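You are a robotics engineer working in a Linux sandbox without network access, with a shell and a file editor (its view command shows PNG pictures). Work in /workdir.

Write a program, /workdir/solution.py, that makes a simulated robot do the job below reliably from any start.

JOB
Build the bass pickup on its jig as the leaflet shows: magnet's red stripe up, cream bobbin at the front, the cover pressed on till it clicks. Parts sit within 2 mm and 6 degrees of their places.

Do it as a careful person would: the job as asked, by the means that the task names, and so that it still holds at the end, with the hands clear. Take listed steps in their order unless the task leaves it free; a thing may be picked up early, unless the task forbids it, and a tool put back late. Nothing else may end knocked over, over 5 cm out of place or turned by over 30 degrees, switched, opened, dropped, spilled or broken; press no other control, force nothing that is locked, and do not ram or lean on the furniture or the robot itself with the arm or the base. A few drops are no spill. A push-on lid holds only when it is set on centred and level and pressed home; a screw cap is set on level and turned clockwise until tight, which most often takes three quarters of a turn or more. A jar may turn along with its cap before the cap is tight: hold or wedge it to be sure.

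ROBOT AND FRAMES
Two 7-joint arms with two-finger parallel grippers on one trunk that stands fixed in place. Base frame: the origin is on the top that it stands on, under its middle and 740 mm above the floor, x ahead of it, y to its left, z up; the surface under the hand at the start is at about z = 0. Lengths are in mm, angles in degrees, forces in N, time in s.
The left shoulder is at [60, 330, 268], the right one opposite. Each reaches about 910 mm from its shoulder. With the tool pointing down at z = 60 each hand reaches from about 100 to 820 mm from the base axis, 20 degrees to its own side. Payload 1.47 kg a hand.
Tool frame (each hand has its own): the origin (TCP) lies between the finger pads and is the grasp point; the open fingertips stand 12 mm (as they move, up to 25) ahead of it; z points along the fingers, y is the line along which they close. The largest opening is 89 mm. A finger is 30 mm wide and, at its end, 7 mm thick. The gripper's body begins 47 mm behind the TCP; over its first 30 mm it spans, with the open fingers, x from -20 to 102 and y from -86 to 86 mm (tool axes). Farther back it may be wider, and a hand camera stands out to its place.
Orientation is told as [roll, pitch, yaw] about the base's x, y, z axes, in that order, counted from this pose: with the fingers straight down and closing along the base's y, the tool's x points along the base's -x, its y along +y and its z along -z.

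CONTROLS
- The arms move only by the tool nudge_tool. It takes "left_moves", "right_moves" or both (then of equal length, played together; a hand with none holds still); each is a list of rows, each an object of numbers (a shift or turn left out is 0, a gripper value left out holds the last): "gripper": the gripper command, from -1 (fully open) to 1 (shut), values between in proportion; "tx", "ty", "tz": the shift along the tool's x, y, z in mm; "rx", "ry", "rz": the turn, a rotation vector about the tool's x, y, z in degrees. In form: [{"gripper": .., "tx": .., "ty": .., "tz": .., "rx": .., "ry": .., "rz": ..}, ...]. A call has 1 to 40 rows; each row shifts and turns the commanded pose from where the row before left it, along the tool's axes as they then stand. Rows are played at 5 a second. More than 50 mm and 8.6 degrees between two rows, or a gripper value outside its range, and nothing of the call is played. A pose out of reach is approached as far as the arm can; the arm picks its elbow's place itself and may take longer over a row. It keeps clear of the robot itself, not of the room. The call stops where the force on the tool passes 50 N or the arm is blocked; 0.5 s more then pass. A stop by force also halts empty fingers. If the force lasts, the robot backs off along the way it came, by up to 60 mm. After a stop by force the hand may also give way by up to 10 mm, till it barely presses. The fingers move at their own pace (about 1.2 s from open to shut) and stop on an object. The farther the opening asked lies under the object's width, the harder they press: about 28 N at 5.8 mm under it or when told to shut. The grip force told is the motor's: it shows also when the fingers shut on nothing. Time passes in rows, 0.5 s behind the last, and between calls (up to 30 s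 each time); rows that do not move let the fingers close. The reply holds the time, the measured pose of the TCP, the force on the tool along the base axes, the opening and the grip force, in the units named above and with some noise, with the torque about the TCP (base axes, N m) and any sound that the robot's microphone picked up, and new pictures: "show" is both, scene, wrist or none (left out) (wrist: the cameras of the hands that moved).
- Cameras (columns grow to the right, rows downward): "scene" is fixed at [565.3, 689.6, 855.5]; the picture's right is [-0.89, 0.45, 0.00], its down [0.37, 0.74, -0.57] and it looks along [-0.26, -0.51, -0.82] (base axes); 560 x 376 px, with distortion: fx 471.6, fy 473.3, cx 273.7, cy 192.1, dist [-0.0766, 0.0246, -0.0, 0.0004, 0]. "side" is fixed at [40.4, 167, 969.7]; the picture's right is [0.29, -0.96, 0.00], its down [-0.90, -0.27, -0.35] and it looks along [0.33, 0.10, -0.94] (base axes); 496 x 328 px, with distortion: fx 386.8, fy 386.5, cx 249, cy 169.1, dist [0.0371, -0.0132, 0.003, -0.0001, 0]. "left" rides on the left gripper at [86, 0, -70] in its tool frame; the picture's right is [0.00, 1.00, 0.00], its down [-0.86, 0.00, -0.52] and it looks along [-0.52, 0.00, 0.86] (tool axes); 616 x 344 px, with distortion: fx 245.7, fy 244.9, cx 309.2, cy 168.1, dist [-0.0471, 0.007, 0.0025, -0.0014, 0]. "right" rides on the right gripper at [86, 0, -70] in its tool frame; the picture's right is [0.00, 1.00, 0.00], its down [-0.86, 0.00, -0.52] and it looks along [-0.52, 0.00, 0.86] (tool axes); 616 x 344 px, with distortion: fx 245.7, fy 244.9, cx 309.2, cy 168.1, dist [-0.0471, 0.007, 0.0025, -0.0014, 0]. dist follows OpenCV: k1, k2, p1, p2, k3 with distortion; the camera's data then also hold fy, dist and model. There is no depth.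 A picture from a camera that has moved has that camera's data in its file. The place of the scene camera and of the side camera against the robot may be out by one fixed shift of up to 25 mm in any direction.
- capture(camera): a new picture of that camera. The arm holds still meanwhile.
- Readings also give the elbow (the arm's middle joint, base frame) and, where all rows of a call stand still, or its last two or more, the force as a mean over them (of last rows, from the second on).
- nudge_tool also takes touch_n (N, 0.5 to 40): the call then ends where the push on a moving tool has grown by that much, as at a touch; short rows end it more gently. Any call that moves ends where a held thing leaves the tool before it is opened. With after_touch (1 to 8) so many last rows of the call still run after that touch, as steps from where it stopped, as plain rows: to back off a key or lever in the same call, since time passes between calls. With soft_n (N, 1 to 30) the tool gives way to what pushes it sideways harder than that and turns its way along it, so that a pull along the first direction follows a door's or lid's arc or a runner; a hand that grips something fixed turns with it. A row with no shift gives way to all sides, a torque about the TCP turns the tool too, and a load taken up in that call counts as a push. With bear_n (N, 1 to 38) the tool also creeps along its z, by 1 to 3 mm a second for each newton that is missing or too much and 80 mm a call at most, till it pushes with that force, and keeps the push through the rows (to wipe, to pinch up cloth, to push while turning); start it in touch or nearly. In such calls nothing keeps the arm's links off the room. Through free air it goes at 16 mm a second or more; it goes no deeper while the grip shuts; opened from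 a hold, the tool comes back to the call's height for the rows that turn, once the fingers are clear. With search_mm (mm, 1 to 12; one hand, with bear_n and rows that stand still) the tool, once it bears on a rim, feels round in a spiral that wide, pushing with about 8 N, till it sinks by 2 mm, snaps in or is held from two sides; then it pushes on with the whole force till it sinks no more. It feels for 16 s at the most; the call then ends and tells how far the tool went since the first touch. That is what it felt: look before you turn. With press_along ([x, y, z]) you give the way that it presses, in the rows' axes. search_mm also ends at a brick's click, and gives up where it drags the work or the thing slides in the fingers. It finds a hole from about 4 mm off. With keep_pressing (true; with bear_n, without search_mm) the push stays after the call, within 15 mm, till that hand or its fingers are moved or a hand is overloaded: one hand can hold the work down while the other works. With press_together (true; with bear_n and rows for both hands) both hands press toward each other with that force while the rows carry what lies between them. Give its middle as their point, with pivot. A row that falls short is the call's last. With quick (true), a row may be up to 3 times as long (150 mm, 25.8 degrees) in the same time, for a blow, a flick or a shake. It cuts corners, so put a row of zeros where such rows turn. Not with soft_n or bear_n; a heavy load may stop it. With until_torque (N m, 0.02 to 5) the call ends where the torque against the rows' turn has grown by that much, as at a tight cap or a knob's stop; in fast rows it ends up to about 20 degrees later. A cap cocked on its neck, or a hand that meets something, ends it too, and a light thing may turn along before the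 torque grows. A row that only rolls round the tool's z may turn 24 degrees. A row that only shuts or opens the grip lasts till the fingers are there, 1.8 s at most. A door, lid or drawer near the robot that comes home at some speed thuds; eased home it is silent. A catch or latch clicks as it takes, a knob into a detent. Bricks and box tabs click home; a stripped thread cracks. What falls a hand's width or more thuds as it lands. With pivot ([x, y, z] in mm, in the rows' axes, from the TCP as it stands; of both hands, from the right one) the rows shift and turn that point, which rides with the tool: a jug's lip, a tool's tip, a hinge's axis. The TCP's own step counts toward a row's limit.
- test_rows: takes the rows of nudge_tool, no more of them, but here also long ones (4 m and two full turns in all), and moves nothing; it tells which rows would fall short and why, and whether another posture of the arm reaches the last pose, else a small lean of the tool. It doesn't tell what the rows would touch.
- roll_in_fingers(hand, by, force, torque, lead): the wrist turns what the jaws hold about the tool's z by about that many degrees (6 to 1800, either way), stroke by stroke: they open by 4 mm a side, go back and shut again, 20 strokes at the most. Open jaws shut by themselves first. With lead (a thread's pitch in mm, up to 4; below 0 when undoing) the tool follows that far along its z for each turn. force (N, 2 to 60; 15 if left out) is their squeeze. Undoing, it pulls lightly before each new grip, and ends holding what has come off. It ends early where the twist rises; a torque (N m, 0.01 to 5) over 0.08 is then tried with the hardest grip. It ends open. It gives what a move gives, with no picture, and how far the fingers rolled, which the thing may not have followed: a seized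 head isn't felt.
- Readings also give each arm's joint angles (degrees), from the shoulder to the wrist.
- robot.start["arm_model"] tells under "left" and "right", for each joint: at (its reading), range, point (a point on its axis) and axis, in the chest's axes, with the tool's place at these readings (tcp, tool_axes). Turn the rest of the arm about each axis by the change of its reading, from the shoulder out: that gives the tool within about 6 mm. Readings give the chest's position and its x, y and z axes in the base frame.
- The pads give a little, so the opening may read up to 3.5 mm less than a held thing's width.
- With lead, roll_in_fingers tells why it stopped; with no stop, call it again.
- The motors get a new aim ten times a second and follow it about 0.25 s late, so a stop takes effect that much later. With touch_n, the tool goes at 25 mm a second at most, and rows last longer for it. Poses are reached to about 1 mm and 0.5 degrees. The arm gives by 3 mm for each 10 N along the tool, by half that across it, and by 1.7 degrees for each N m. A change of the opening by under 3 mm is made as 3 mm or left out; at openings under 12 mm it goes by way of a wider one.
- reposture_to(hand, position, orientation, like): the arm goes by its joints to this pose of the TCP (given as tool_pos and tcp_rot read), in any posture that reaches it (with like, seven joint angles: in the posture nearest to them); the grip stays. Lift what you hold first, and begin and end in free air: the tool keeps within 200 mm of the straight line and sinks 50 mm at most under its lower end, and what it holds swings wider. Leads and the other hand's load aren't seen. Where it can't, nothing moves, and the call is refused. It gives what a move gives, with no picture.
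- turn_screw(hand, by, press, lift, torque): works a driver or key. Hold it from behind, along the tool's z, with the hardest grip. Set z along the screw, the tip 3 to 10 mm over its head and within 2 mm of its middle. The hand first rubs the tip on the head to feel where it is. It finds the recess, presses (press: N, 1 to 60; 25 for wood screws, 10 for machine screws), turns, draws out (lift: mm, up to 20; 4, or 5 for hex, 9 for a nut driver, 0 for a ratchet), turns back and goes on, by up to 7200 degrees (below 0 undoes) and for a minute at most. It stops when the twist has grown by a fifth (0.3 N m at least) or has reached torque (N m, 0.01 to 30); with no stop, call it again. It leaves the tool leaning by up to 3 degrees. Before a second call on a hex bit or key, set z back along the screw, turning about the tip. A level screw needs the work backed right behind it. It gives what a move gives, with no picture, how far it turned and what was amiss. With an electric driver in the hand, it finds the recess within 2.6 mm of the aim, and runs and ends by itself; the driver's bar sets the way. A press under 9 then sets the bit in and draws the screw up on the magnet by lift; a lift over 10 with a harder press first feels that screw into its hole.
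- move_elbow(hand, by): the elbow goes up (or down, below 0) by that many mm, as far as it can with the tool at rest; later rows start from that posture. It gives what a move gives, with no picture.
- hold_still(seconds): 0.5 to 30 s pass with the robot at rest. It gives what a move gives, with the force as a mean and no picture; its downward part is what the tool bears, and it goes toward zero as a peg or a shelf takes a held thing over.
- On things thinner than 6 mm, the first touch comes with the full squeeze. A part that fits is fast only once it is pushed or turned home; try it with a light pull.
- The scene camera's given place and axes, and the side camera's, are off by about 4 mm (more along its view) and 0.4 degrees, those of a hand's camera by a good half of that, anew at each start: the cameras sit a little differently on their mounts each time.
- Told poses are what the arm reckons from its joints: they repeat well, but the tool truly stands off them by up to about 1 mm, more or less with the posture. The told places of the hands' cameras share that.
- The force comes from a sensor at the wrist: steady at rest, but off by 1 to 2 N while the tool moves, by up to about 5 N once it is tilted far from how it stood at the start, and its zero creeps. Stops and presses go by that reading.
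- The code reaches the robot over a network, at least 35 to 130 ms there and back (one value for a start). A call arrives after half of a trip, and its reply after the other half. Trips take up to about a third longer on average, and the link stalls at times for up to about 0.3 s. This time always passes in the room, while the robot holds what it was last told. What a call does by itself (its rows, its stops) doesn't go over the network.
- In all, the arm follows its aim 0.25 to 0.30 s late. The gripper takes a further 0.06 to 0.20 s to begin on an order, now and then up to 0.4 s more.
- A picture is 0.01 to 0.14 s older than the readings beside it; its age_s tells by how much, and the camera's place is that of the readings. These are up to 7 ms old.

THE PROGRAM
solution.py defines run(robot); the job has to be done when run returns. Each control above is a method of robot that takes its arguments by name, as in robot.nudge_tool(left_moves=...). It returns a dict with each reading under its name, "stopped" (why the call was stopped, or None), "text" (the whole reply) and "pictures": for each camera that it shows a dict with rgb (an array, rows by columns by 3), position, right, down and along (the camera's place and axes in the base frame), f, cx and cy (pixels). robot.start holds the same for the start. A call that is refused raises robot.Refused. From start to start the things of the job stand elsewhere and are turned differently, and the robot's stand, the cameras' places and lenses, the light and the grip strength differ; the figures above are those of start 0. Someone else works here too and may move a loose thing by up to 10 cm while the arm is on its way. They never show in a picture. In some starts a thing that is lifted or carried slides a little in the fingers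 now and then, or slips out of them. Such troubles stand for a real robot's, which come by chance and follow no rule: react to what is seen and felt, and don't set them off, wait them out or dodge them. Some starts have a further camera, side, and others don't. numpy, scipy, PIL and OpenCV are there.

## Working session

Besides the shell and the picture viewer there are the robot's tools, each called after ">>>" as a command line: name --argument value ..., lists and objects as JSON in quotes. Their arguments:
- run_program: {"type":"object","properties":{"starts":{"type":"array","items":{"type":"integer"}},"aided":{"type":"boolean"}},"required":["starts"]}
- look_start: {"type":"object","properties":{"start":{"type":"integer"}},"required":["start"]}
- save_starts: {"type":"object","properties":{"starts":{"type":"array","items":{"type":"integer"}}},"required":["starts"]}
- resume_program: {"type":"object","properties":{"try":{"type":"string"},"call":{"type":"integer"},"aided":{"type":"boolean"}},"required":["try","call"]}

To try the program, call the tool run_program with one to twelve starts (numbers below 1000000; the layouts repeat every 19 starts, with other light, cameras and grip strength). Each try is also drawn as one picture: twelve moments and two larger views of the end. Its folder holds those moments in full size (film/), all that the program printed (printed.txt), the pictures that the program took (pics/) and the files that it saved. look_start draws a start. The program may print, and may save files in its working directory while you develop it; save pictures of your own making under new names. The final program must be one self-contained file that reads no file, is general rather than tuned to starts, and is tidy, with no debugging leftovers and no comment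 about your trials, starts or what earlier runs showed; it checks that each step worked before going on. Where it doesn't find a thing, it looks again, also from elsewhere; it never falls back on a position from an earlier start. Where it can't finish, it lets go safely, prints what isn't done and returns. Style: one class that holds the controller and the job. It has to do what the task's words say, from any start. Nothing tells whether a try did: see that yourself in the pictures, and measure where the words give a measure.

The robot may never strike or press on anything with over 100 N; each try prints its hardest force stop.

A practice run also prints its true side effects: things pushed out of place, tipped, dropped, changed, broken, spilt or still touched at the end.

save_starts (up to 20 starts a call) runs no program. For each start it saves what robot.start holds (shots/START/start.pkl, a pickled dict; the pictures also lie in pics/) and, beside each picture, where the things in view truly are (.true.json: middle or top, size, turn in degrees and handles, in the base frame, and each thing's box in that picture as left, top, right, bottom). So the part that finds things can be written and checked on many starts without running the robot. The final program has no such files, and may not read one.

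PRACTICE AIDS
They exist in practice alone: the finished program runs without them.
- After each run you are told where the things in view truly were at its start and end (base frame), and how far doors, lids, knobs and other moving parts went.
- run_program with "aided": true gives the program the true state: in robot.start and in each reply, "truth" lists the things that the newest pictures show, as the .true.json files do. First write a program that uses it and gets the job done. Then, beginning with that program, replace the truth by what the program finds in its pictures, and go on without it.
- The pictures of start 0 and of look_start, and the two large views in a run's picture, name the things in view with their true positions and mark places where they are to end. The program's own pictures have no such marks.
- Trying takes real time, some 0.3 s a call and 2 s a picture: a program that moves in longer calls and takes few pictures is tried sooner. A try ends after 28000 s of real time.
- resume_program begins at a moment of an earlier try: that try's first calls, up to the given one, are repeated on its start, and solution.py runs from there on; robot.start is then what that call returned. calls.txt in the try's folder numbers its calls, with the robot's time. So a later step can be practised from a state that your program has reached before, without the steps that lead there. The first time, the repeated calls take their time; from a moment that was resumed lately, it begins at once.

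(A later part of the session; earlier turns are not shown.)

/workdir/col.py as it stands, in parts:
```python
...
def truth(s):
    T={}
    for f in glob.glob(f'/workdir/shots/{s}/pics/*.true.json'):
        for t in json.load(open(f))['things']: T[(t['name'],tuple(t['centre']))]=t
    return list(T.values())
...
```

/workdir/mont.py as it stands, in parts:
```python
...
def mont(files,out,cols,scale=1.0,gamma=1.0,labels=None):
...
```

```bash
cd /workdir && ls && cat lib0.py && cat meas.py && cat col.py && cat mont.py
```

```text
col.py
lib0.py
m1.py
meas.py
mont.py
pics
runs
shots
solution.py
start0
view
import numpy as np, cv2, pickle, time
from scipy.spatial.transform import Rotation as Rot
R0=np.diag([-1.,1,-1])
def rpy(r,p,y): return Rot.from_euler('xyz',[r,p,y],degrees=True).as_matrix()@R0
class B:
    def __init__(s,robot):
        s.r=robot; s.last=robot.start; s.n=0; s.log=[]; s.cmd={h:s.pose(h) for h in ('left','right')}
    def pose(s,h):
        return np.array(s.last[h+'_tool_pos'],float), rpy(*s.last[h+'_tcp_rot'])
    def rows(s,p0,Ra,p1,Rb,step=45,turn=8,g=None):
        rv=Rot.from_matrix(Ra.T@Rb).as_rotvec()
        n=int(max(1,np.ceil(np.linalg.norm(p1-p0)/step),np.ceil(np.degrees(np.linalg.norm(rv))/turn)))
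        out=[];R=Ra;p=p0
        for i in range(1,n+1):
            t=np.round(R.T@(p0+(p1-p0)*i/n-p),1)
            w=np.round(np.degrees(Rot.from_matrix(R.T@Ra@Rot.from_rotvec(rv*i/n).as_matrix()).as_rotvec()),1)
            d=dict(tx=t[0],ty=t[1],tz=t[2],rx=w[0],ry=w[1],rz=w[2])
            d={k:float(v) for k,v in d.items()}
            if g is not None: d['gripper']=g
            out.append(d); p=p+R@t; R=R@Rot.from_rotvec(np.radians(w)).as_matrix()
        s.end=(p,R)
        return out
    def go(s,h,p,R=None,step=45,g=None,quiet=False,**k):
        p0,Ra=s.cmd[h]; p=np.array(p,float)
        if R is None: R=Ra
        rows=s.rows(p0,Ra,p,R,step=step,g=g)
        for i in range(0,len(rows),40):
            s.last=s.r.nudge_tool(**{h+'_moves':rows[i:i+40]},**k)
        p1,R1=s.pose(h); s.cmd[h]=s.end if not s.last['stopped'] else (p1,R1)
        if not quiet: print('go',h,np.round(p,1),'err',np.round(p1-p,2),np.round(np.degrees(Rot.from_matrix(R1@R.T).as_rotvec()),2),'F',s.last[h+'_ft_force'],'op',s.last[h+'_opening'],s.last['stopped'],'t',s.last['clock'])
        return s.last
    def cap(s,h,name=None):
        r=s.r.capture(camera=h)
        p=r['pictures'][h]
        s.log.append((name,p,{k:v for k,v in r.items() if k!='pictures'}))
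        return p
    def cam_pose(s,target,dist,yaw,down_angle):
        # camera looks at target; down_angle from vertical
        R=rpy(0,-(down_angle-31.3),yaw)
        along=R@np.array([-0.519,0,0.855])
        c=np.array(target)-dist*along
        return c-R@np.array([86,0,-70.]),R
    def save(s):
        pickle.dump(s.log,open('log.pkl','wb'))
import numpy as np, cv2, pickle
from scipy.spatial.transform import Rotation as Rot
from scipy.optimize import least_squares
def rv(v): return Rot.from_rotvec(v).as_matrix()
class View:
    def __init__(s,p):
        s.rgb=p['rgb']; s.img=cv2.GaussianBlur(p['rgb'].astype(np.float32),(0,0),0.6)
        s.c0=np.array(p['position'],float); R=np.array([p['right'],p['down'],p['along']]).T
        u,_,vt=np.linalg.svd(R); s.R0=u@vt
        s.f=np.array([p['f'],p['fy']]); s.pp=np.array([p['cx'],p['cy']]); s.d=p['dist']; s.set(np.zeros(6))
    def set(s,m):
        s.c=s.c0+s.R0@m[:3]; s.R=s.R0@rv(np.radians(m[3:6])); s.k=1+(m[6] if len(m)>6 else 0)/100
    def project(s,P):
        q=(P-s.c)@s.R; x=q[...,0]/q[...,2]; y=q[...,1]/q[...,2]; r=x*x+y*y; k1,k2,p1,p2,k3=s.d
        return np.stack([x*k+2*p1*x*y+p2*(r+2*x*x),y*k+p1*(r+2*y*y)+2*p2*x*y],-1)*s.f*s.k+s.pp
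def seg(a,b,n):
    a=np.array(a,float);b=np.array(b,float);t=(np.arange(n)+1)/(n+1)
    return a+t[:,None]*(b-a),np.tile((b-a)/np.linalg.norm(b-a),(n,1))
def poly(pts,z,n):
    return [seg([*pts[i],z],[*pts[(i+1)%len(pts)],z],n[i%len(n)]) for i in range(len(pts))]
def rect(l,w,z,n,cx=0): return poly([(cx+l/2,-w/2),(cx+l/2,w/2),(cx-l/2,w/2),(cx-l/2,-w/2)],z,n)
def arc(x,y,z,r,n,a0=0,a1=360):
    a=np.radians(a0+(np.arange(n)+.5)/n*(a1-a0)); return np.c_[x+r*np.cos(a),y+r*np.sin(a),z+0*a],np.c_[-np.sin(a),np.cos(a),0*a]
def pack(top,low=(),holes=()):
    L=list(top)+list(low)+list(holes)
    kind=np.concatenate([np.full(len(e[0]),k) for k,g in enumerate((top,low,holes)) for e in g])
    return np.vstack([e[0] for e in L]),np.vstack([e[1] for e in L]),kind
def jig(d):
    return pack(rect(d['L1'],d['W1'],d['H1'],(14,24))+rect(d['L2'],d['W2'],d['H2'],(10,24))+[seg([s*d['LE'],-s*d['WE'],d['HE']],[s*d['LE'],s*d['WE'],d['HE']],6) for s in (1,-1)]
      +[seg([s*(d['L1']/2+2) if s*t<0 else s*d['LE'],t*d['WE'],d['HE']],[s*d['LE'] if s*t<0 else s*(d['L1']/2+2),t*d['WE'],d['HE']],5) for s in (1,-1) for t in (1,-1)],
      rect(d['L1'],d['W1'],0,(14,24))+rect(d['L2'],d['W2'],d['H1'],(10,24)))
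def plate(d):
    a,b,c,e=d['L']/2,d['W']/2,d['xc'],d['ye']
    pts=[(a,-e),(a,e),(c,b),(-c,b),(-a,e),(-a,-e),(-c,-b),(c,-b)]
    return pack(poly(pts,d['T'],(5,10,24,10)),poly(pts,0,(5,10,24,10)),[arc(s*d['hx'],0,d['T'],d['hr'],12) for s in (1,-1)])
def bob(d):
    r=d['W']/2;a=d['L']/2-r
    o=lambda z:[seg([a,r,z],[-a,r,z],20),seg([-a,-r,z],[a,-r,z],20),arc(a,0,z,r,14,-90,90),arc(-a,0,z,r,14,90,270)]
    return pack(o(d['H']),o(0),[arc(k*d['p'],0,d['H'],d['r'],16) for k in (-1.5,-.5,.5,1.5)]+[arc(s*d['sx'],0,d['H'],d['sr'],10) for s in (1,-1)])
def cover(d):
    return pack(rect(d['L'],d['W'],d['H'],(10,18)),rect(d['L'],d['W'],0,(10,18)),[arc(k*d['p'],s*d['y'],d['H'],d['r'],16) for k in (-1.5,-.5,.5,1.5) for s in (1,-1)])
def mag(d):
    return pack(rect(d['L'],d['W'],d['H'],(4,18))+rect(d['l'],d['w'],d['H'],(3,14)),rect(d['L'],d['W'],0,(4,18)))
def edges(v,P,T,rng):
    u=v.project(P); t=v.project(P+.3*T)-u; t/=np.linalg.norm(t,axis=1)[:,None]; n=np.c_[t[:,1],-t[:,0]]
    o=np.arange(-rng-1,rng+1.01,.25); S=0
    for k in (-1,0,1):
        q=(u[:,None]+k*t[:,None]+o[None,:,None]*n[:,None]).astype(np.float32)
        S=S+cv2.remap(v.img,q[...,0],q[...,1],cv2.INTER_CUBIC)/3
    g=np.linalg.norm(S[:,4:]-S[:,:-4],axis=2); o=o[2:-2]
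    pk=(g[:,1:-1]>=g[:,:-2])&(g[:,1:-1]>g[:,2:])
    sc=pk*np.sqrt(g[:,1:-1])*np.exp(-.5*(o[1:-1]/(rng*.7))**2); i=sc.argmax(1)+1; r=np.arange(len(u))
    a,b,c=g[r,i-1],g[r,i],g[r,i+1]; off=o[i]+.25*.5*(a-c)/np.minimum(a-2*b+c,-1e-6)
    h,w=v.img.shape[:2]
    ok=(sc.max(1)>0)&(b>4)&(u[:,0]>4)&(u[:,0]<w-5)&(u[:,1]>4)&(u[:,1]<h-5)&~((u[:,1]>208)&(abs(u[:,0]-309)>88))
    return u+off[:,None]*n,n,ok
def fit(jobs,m0,free_mount,ranges=(9,5,3,2,1.5,1.5),fixed=()):
    # jobs: [name,fn,dims,pose(x,y,z,yaw),views]
    def unpack(x):
        m=x[:7] if free_mount else m0; i=7; out=[]
        for nm,fn,d,pose,vs in jobs:
            dd=dict(zip(d,x[i:i+len(d)])); i+=len(d); ps=x[i:i+4]; i+=4
            P,T,K=fn(dd); R=rv([0,0,np.radians(ps[3])]); out.append((P@R.T+ps[:3],T@R.T,K,dd,ps))
        return m,out
    x=np.r_[m0,np.concatenate([np.r_[list(j[2].values()),j[3]] for j in jobs])]; x0=x.copy()
    names=['m%d'%i for i in range(7)]+[j[0]+'.'+k for j in jobs for k in list(j[2])+['x','y_','z','yaw']]; pw=np.array([100 if n in fixed else .3 for n in names])
    for rng in ranges:
        m,out=unpack(x); obs=[]
        for k,(j,(P,T,K,_,_)) in enumerate(zip(jobs,out)):
            for v in j[4]:
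                v.set(m); e,n,ok=edges(v,P,T,rng)
                out_n=np.c_[T[:,1],-T[:,0],0*T[:,0]]; d=v.c-P; d/=np.linalg.norm(d,axis=1)[:,None]; fc=(out_n*d).sum(1)
                ok&=np.where(K==1,fc>.3,np.where(K==0,(fc<0.02)|(fc>.3),True))
                if j[0]=='plate': ok&=(K==2)|((K==0)&(fc<0.05))|((K==1)&(fc>.6))|((K==0)&(fc>.6))
                obs.append((k,v,e[ok],n[ok],ok))
        def res(x,split=False):
            m,out=unpack(x); r=[]
            for k,v,e,n,ok in obs:
                v.set(m); r.append(((v.project(out[k][0][ok])-e)*n).sum(1))
            if split: return r
            return np.r_[np.concatenate(r),(x-x0)*pw]
        for it in range(3):
            r=res(x); J=np.array([(res(x+1e-3*e)-r)/1e-3 for e in np.eye(len(x))]).T
            w=1/(1+(r/max(.3,rng/4))**2); w[-len(x):]=1
            x=x-np.linalg.solve((J.T*w)@J,(J.T*w)@r)
    m,out=unpack(x); print('mount',np.round(m,2))
    for j,o in zip(jobs,out): print(j[0],{k:round(float(v),2) for k,v in o[3].items()},np.round(o[4],2))
    print('mad',[round(float(np.median(abs(r))),2) for r in res(x,True)])
    return m,out
import pickle,json,glob,numpy as np,cv2
from meas import View
def truth(s):
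    T={}
    for f in glob.glob(f'/workdir/shots/{s}/pics/*.true.json'):
        for t in json.load(open(f))['things']: T[(t['name'],tuple(t['centre']))]=t
    return list(T.values())
def logc(rgb):
    l=np.log(cv2.GaussianBlur(rgb.astype(np.float32),(0,0),0.7)+4); return np.dstack([l[...,0]-l[...,1],l[...,2]-l[...,1],l.mean(2)])
def mat(c):
    b=c[...,1]-c[...,0]; ok=(c[...,2]>np.log(30))&(abs(c[...,0]+c[...,1])<.25)
    t=np.percentile(b[ok],96); m=ok&(b>t-.13); return np.median(c[m],0)
if __name__=='__main__':
  A={}
  for s in (0,1,2,3,4,5,6,8,13,15,16,18):
    L=pickle.load(open(f'runs/010_start{s}/log.pkl','rb')); T=truth(s); ms=[]
    for h,p in L:
        v=View(p); c=logc(p['rgb']); m=mat(c); ms.append(m)
        for t in T:
            a=np.radians(t['yaw']); ex=np.array([np.cos(a),np.sin(a),0]); ey=np.array([-ex[1],ex[0],0]); C=np.array(t['centre']); C[2]=t['foot_top_z'][1]
            if t['name']=='brass baseplate': C[2]=2
            if t['name']=='leaflet': C=C-ey*85; C[2]=15
            if t['tilt']: continue
            nm=t['name']
            if nm=='pole rack': A.setdefault('_',[])
            if (C-v.c)@v.R[:,2]<100 or np.linalg.norm(C-v.c)>560: continue
            u=v.project(C)
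            if 5<u[0]<610 and 5<u[1]<205: A.setdefault(nm,[]).append(c[int(u[1]+.5),int(u[0]+.5)]-m)
    ms=np.array(ms); print(s,np.round(ms[:,0],2),np.round(ms[:,1],2),np.round(np.exp(ms[:,2])))
  for k,a in A.items():
    if a: print(k,len(a),*[np.round(np.percentile(np.array(a)[:,i],[3,25,50,75,97]),2) for i in range(3)])
import cv2,sys,numpy as np
def mont(files,out,cols,scale=1.0,gamma=1.0,labels=None):
    ims=[cv2.imread(f) if isinstance(f,str) else f for f in files]
    ims=[cv2.resize(i,None,fx=scale,fy=scale,interpolation=cv2.INTER_CUBIC) if i is not None else np.zeros((10,10,3),np.uint8) for i in ims]
    h=max(i.shape[0] for i in ims);w=max(i.shape[1] for i in ims)
    rows=(len(ims)+cols-1)//cols
    M=np.zeros((rows*h,cols*w,3),np.uint8)
    for k,i in enumerate(ims):
        if gamma!=1: i=(255*(i/255.)**gamma).astype(np.uint8)
        i=np.ascontiguousarray(i)
        if labels: cv2.putText(i,str(labels[k]),(4,16),0,0.55,(0,255,255),1)
        M[k//cols*h:k//cols*h+i.shape[0],k%cols*w:k%cols*w+i.shape[1]]=i
    cv2.imwrite(out,M)
if __name__=='__main__':
    mont(sys.argv[4:],sys.argv[1],int(sys.argv[2]),float(sys.argv[3]),labels=[f.split('/')[-1] for f in sys.argv[4:]])
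```

View /workdir/start0/pics/000_scene.png

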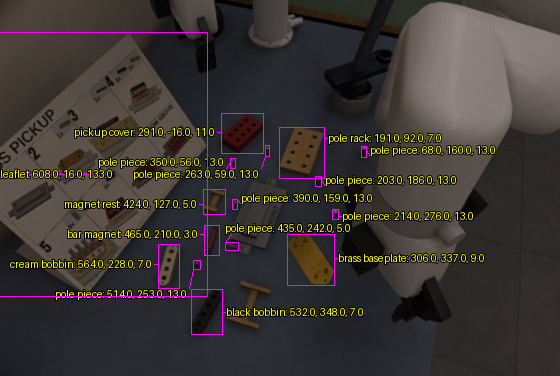

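```bash
cd /workdir && python -c "
import pickle,cv2,numpy as np
from mont import mont
L=pickle.load(open('runs/007_start7/log.pkl','rb'))
print([l[0] for l in L])
for l in L[:1]: print({k:(v if k!='rgb' else v.shape) for k,v in l[1].items()})
L2=pickle.load(open('runs/002_start0/log.pkl','rb'))
print([l[0] for l in L2])
L3=pickle.load(open('runs/004_start7/log.pkl','rb'))
print([l[0] for l in L3])
S=pickle.load(open('shots/0/start.pkl','rb')); print(S.keys()); print(S['text'][:1500])
"; cat m1.py; ls runs view
```

```text
['jig', 'jig', 'jig', 'jig', 'jig', 'jig', 'jig', 'jig', 'plate', 'plate', 'plate', 'plate', 'plate', 'plate', 'plate', 'black', 'black', 'black', 'black', 'magnet', 'magnet', 'magnet', 'cream', 'cream', 'cream', 'cream', 'cover', 'cover', 'cover', 'cover', 'pole', 'pole', 'pole']
{'position': array([277. , 212.6, 151.3]), 'right': array([-0.0028,  1.    , -0.0026]), 'down': array([0.9076, 0.0037, 0.4197]), 'along': array([ 0.4197, -0.0011, -0.9077]), 'f': 245.7, 'cx': 309.2, 'cy': 168.1, 'fy': 244.9, 'dist': array([-0.0471,  0.007 ,  0.0025, -0.0014,  0.    ]), 'model': 'radial', 'age_s': 0.045, 'rgb': (344, 616, 3)}
[None, None, None, None, None, None, None, None, None, None, None, None, None, None, None, None, None, None]
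[None, None, None, None, None, None, None, None, None, None, None, None, None, None, None, None, None]
dict_keys(['stopped', 'text', 'clock', 'left_tool_pos', 'left_tcp_rot', 'left_ft_force', 'left_wrist_torque', 'left_opening', 'left_grip_force', 'left_joint angles', 'left_elbow', 'right_tool_pos', 'right_tcp_rot', 'right_ft_force', 'right_wrist_torque', 'right_opening', 'right_grip_force', 'right_joint angles', 'right_elbow', 'chest position', 'chest axes', 'pictures', 'arm_model'])
clock: 0.0
left_tool_pos: [352.0, 535.7, 354.0]
left_tcp_rot: [0.0, -0.1, 0.0]
left_ft_force: [0.0, 0.0, 0.0]
left_wrist_torque: [0.0, 0.0, 0.0]
left_opening: 88.8
left_grip_force: 0.1
left_joint angles: [-37.7, -23.3, 2.0, 119.0, 0.8, 84.2, 144.0]
left_elbow: [8.1, 287.1, 557.9]
right_tool_pos: [388.4, 48.9, 339.5]
right_tcp_rot: [-0.1, 0.0, -0.1]
right_ft_force: [0.0, 0.0, 0.0]
right_wrist_torque: [0.0, 0.0, 0.0]
right_opening: 88.8
right_grip_force: 0.1
right_joint angles: [18.3, 5.5, 32.8, 93.1, -3.0, 82.4, -128.6]
right_elbow: [119.1, -281.1, 556.1]
chest position: [-0.1, -0.1, 267.8]
chest axes: [[1.0, -0.0002, 0.0], [0.0002, 1.0, 0.0], [0.0, 0.0, 1.0]]
from meas import *
L=pickle.load(open('runs/007_start7/log.pkl','rb'))
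V=lambda n:[View(p) for k,p,_ in L if k==n]
jobs=[['black',bob,dict(L=88,W=22,H=13,p=19,r=4.9,sx=39,sr=2),[484,288,0,45],V('black')],
['cover',cover,dict(L=95,W=52,H=22,p=19,y=11.5,r=5.3),[331,70,0,-7],V('cover')],
['plate',plate,dict(L=122,W=52,xc=47,ye=6,T=1.6,hx=55,hr=2.6),[331,348,0,137],V('plate')],
['magnet',mag,dict(L=64,W=12,H=6,l=42,w=6),[495,213,0,84],V('magnet')]]
jobs[2][4]=[jobs[2][4][i] for i in (0,1,2,3,4,6)]; jobs[0][4]=[jobs[0][4][i] for i in (0,1,3)]
m,out=fit(jobs,np.zeros(7),True,fixed=['m6','plate.L','black.L','magnet.L'],ranges=(9,7,5,3,3,2,2,1.5,1.5))
jobs2=[['jig',jig,dict(L1=150,W1=80,H1=6,L2=124,W2=34,H2=18,LE=98,WE=12,HE=2),[353,199,0,45],V('jig')]]
m,out2=fit(jobs2,m,False,(5,3,3,2,2,1.5))
from mont import mont
ims=[]
for j,o,i in [(jobs2[0],out2[0],3),(jobs2[0],out2[0],5)]:
    v=j[4][i]; v.set(m); im=cv2.resize(v.rgb[...,::-1],None,fx=3,fy=3,interpolation=cv2.INTER_CUBIC)
    for u in v.project(o[0]): cv2.circle(im,tuple(np.round(u*3+1).astype(int)),1,(0,255,0),-1)
    ims.append(im[330:750,500:1350])
mont(ims,'view/a.png',2)

for j,o in zip(jobs+jobs2,out+out2):
    print(j[0],[ (round(float(np.linalg.norm(v.c-o[4][:3]))),) for v in j[4]])
runs:
002_start0
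003_start7
004_start7
005_start7
006_start7
007_start7
008_start17
009_start7
010_start0
010_start1
010_start13
010_start15
010_start16
010_start18
010_start2
010_start3
010_start4
010_start5
010_start6
010_start8

view:
a.png
b.png
```

```bash
cd /workdir && python -c "
from col import truth
import numpy as np
for s in range(19):
    T=truth(s); o=[]
    for t in sorted(T,key=lambda t:t['name']):
        n={'brass baseplate':'PL','bar magnet':'MG','black bobbin':'BK','cream bobbin':'CR','pickup cover':'CV','pole piece':'p','pole rack':'rack','magnet rest':'mr','leaflet':'LF'}.get(t['name'])
        if n: o.append('%s(%d,%d%s%s)'%(n,t['centre'][0],t['centre'][1],'' if n=='p' else ',%d'%t['yaw'],' t%d'%t['tilt'] if t['tilt'] else ''))
    print(s,' '.join(o))
"
```

```text
0 MG(465,210,51) BK(532,348,-142) PL(306,337,92) CR(564,228,-124) LF(608,16,-146) mr(424,127,-135) CV(291,-16,-154) p(263,59) p(203,186) p(68,160) p(350,56) p(514,253) p(435,242 t90) p(214,276) p(390,159) rack(191,92,-135)
1 MG(392,135,-22 t4) BK(535,315,-136) PL(623,223,-115) CR(567,254,-148) LF(575,-53,-135) mr(414,119,-139) CV(401,2,-154) p(349,-85) p(466,300) p(482,178) p(525,89) p(261,229) p(233,243) p(200,-27) p(342,256)
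2 MG(377,61,105 t23) BK(471,325,-155) PL(292,356,-170 t8) CR(503,103,-138) LF(548,-67,-143) mr(389,92,-135) CV(246,-19,-118) p(468,161) p(407,10) p(131,144) p(86,157) p(45,150) p(303,38) p(218,291) p(155,195)
3 MG(410,129,151 t4) BK(492,294,-130) PL(509,172,120 t8) CR(499,227,-128) LF(623,4,-138) mr(438,124,-128) CV(346,71,-173) p(102,61) p(245,73 t90) p(157,188) p(215,313) p(190,-21) p(419,173) p(226,26) p(46,203)
4 MG(386,67,-58) BK(542,320,58) PL(605,205,-150) CR(529,235,-132) LF(572,-64,-135) mr(424,127,-135) CV(267,-47,-137) p(232,321) p(457,292) p(284,285) p(390,-66) p(494,165) p(313,230) p(376,10) rack(191,92,-135)
5 MG(456,147,144) BK(475,225,-102) PL(451,314,106 t1) CR(579,266,12) LF(529,-47,-132) mr(424,127,-135) CV(255,-3,-122) p(76,103) p(364,69) p(430,51) p(306,-85) p(322,300) p(252,250) p(330,243 t64) p(364,115)
6 MG(431,-272,-173) BK(197,-96,-93) PL(177,-43,76 t20) CR(329,-60,-60) LF(604,-223,-93) mr(360,-260,-90) CV(328,-431,5) p(380,-148) p(368,-365) p(432,-204) p(171,-248) p(178,-178) p(176,-573) p(154,-492) p(291,-153) rack(220,-450,-90)
7 MG(495,213,84) BK(484,288,45) PL(331,348,137) CR(551,188,-104) LF(611,5,-139) mr(424,127,-135) CV(331,70,-7) p(367,-18) p(217,6) p(262,-16) p(312,246) p(217,335) p(247,166) p(157,246) p(234,212) rack(191,92,-135)
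8 MG(358,101,128 t11) BK(143,40,-18) PL(268,131,-1 t7) CR(133,155,31) LF(396,367,0) mr(319,129,1) CV(470,156,-18) p(514,29) p(242,229) p(625,131) p(603,-96) p(260,-104) p(387,-114) p(589,11) p(350,-143) rack(500,-30,0)
9 MG(468,180,-11) BK(531,237,45) PL(595,334,138) CR(580,193,-114) LF(606,-21,-138) mr(424,127,-135) CV(444,54,-134) p(421,300) p(331,-73) p(176,179) p(372,108) p(333,86) p(248,212) p(275,241) p(106,47) rack(191,92,-135)
10 MG(363,79,-179) BK(491,240,-165) PL(340,413,-150 t8) CR(588,223,-103) LF(557,-77,-130) mr(424,127,-135) CV(290,21,-135) p(257,225) p(200,219) p(328,-45) p(94,11) p(459,167) p(468,116) p(351,300) p(246,172)
11 MG(398,118,-40) BK(487,316,-137) PL(422,322,0 t10) CR(548,259,106) LF(632,15,-136) mr(410,137,-134) CV(362,25,14) p(214,232) p(531,187) p(201,265) p(187,328) p(89,197) p(469,81) p(257,-55) p(146,-62)
12 MG(460,167,24 t10) BK(477,278,-127) PL(564,219,159 t9) CR(534,244,-135) LF(589,-39,-141) mr(424,127,-135) CV(371,9,-39) p(238,319) p(138,204) p(348,94) p(231,180) p(478,100) p(298,-74) p(44,163) p(211,247)
13 MG(367,95,-75) BK(475,351,-116) PL(271,306,-139 t9) CR(536,203,157) LF(628,9,-138) mr(424,127,-135) CV(248,-28,168) p(301,238) p(442,185) p(71,66) p(437,53) p(491,146) p(84,147) p(238,204) p(399,31)
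14 MG(428,99,-121) BK(498,317,-122) PL(553,191,-154) CR(539,259,-124) LF(663,39,-130) mr(428,99,-121) CV(294,41,-132) p(145,16) p(373,78) p(390,3) p(256,305) p(363,302) p(236,232) p(444,30) p(178,-46)
15 MG(341,-108,152) BK(477,-93,-161) PL(560,-89,75) CR(477,-156,-161) LF(359,-310,-175) mr(340,-110,180) CV(232,-118,148) p(145,-45) p(77,-57) p(167,102) p(326,84) p(205,-35) p(281,178) p(425,53) p(244,48)
16 MG(341,51,66) BK(468,275,-132) PL(458,362,-63 t16) CR(483,100,-142) LF(523,-59,-135) mr(389,92,-135) CV(265,-21,-139) p(249,216) p(168,-39) p(322,-67) p(455,163) p(227,173) p(224,30) p(414,158) p(414,66)
17 MG(406,110,-172) BK(491,287,-128) PL(233,276,-73) CR(487,153,71) LF(548,-52,-134) mr(385,103,-145) CV(255,-14,-135) p(247,54) p(195,-103) p(142,171) p(62,61) p(373,278) p(145,-41) p(313,42) p(313,-152)
18 MG(398,140,-70) BK(171,53,6) PL(64,-104,-4) CR(221,181,7) LF(383,349,0) mr(310,110,0) CV(491,179,173) p(362,-244) p(257,78) p(496,-211) p(351,74) p(419,45) p(310,217) p(340,-76) p(431,30 t90) rack(500,-30,0)
```

```bash
cd /workdir && python -c "
import pickle,cv2,numpy as np
from mont import mont
L=pickle.load(open('runs/007_start7/log.pkl','rb'))
ims=[L[i][1]['rgb'][...,::-1][40:290,130:490] for i in (0,3,8,11,15,19,22,26,30)]
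mont(ims,'view/a.png',3,1.3)
"
```

```text
(no output)
```

View /workdir/view/a.png

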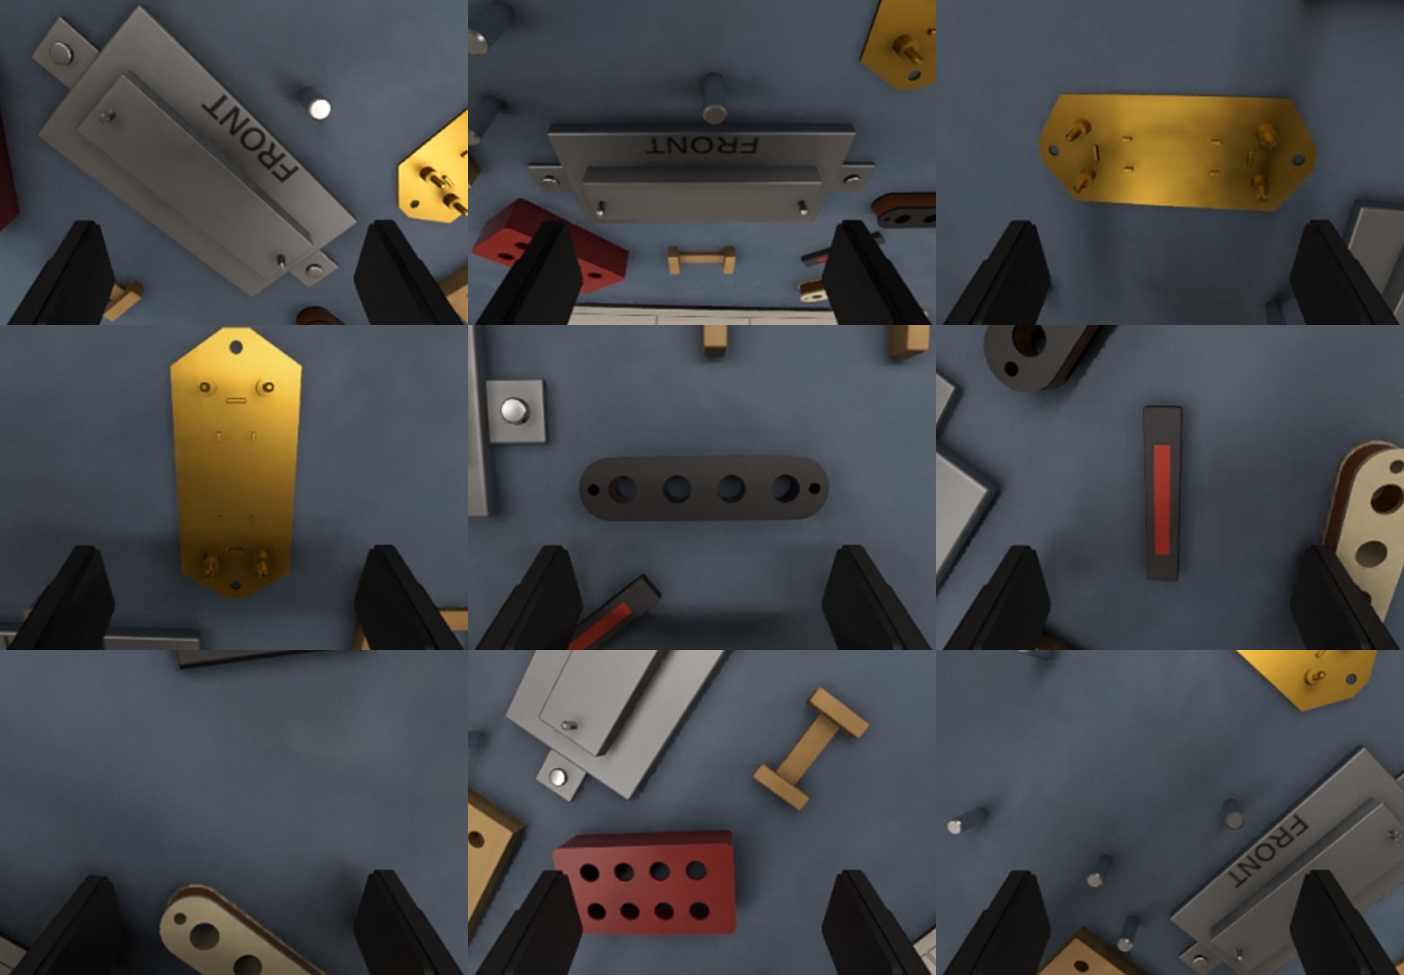

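```bash
cd /workdir && df -h . | tail -1; head -8 runs/007_start7/calls.txt | cut -c1-200; ls runs/007_start7 runs/007_start7/pics | head -20; python -c "
import pickle,cv2,numpy as np
from mont import mont
L=pickle.load(open('runs/007_start7/log.pkl','rb'))
import glob
f=sorted(glob.glob('runs/007_start7/pics/*left.png')); print(f[:3]); print([np.abs(cv2.imread(x)[...,::-1].astype(int)-L[0][1]['rgb']).max() for x in f[:3]])
L2=pickle.load(open('runs/002_start0/log.pkl','rb'))
L3=pickle.load(open('runs/004_start7/log.pkl','rb'))
mont([l[1]['rgb'][...,::-1] for l in L2[6:]]+[l[1]['rgb'][...,::-1] for l in L3[-4:]],'view/a.png',4,0.55,labels=list(range(6,18))+list(range(13,17)))
"
```

```text
/dev/vda        252G  1.7G   80G   3% /
1 1.4 s nudge_tool
2 4.3 s nudge_tool
3 6.2 s nudge_tool
4 6.3 s capture
5 8.9 s nudge_tool
6 9.0 s capture
7 10.2 s nudge_tool
8 10.3 s capture
runs/007_start7:
calls.txt
film
film.png
log.pkl
pics
printed.txt
solution.py

runs/007_start7/pics:
000_left.json
000_left.png
000_right.json
000_right.png
000_scene.json
000_scene.png
000_side.json
000_side.png
005_left.json
005_left.png
['runs/007_start7/pics/000_left.png', 'runs/007_start7/pics/005_left.png', 'runs/007_start7/pics/007_left.png']
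[np.int64(188), np.int64(0), np.int64(236)]
```

View /workdir/view/a.png

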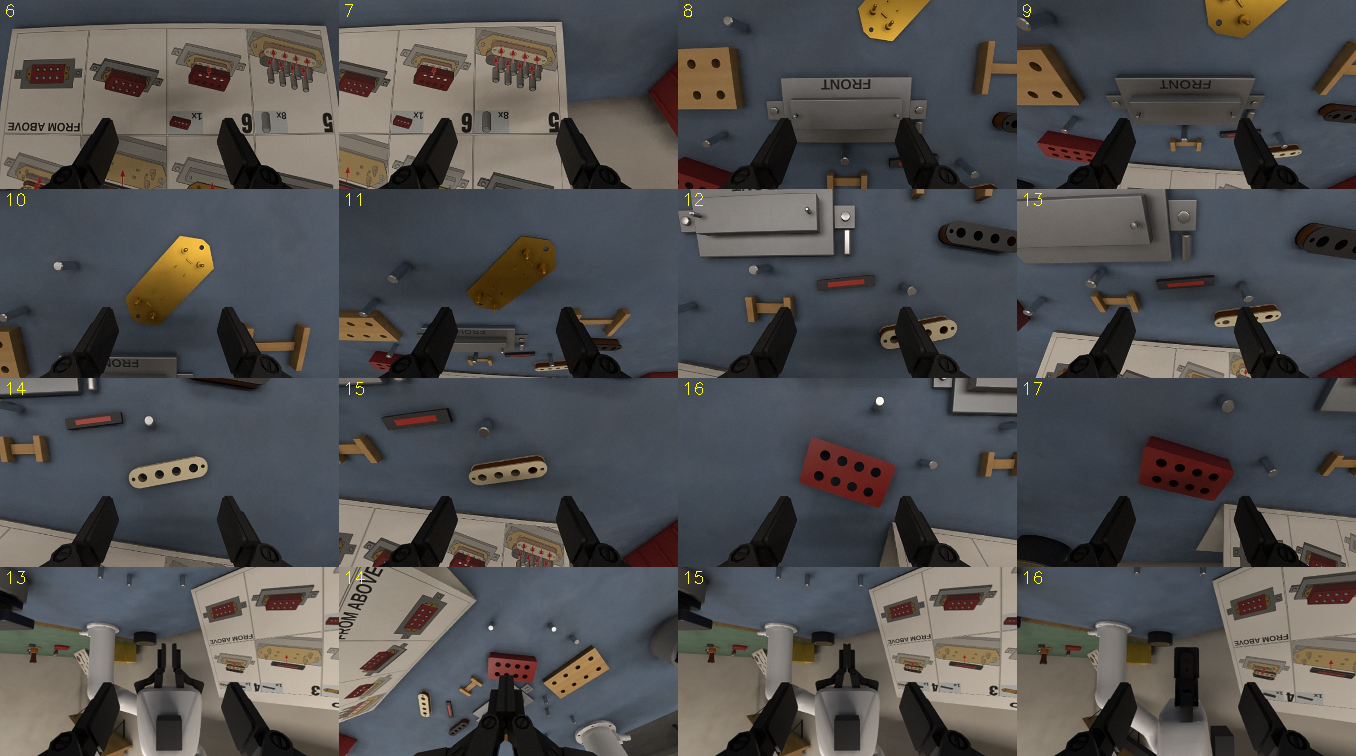

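```bash
cd /workdir && python -c "
import pickle,cv2,numpy as np
from mont import mont
L2=pickle.load(open('runs/002_start0/log.pkl','rb'))
L3=pickle.load(open('runs/004_start7/log.pkl','rb'))
z=lambda p,x,y,w=100,h=80,k=4:cv2.resize(p['rgb'][y:y+h,x:x+w,::-1],None,fx=k,fy=k,interpolation=cv2.INTER_CUBIC)
mont([z(L2[12][1],250,40),z(L2[13][1],250,60),z(L3[-2][1],260,125),z(L3[-1][1],260,125),z(L3[-3][1],210,180,200,160,2),z(L3[-2][1],60,180,200,160,2)],'view/a.png',3,1,gamma=0.6)
"
```

```text
(no output)
```

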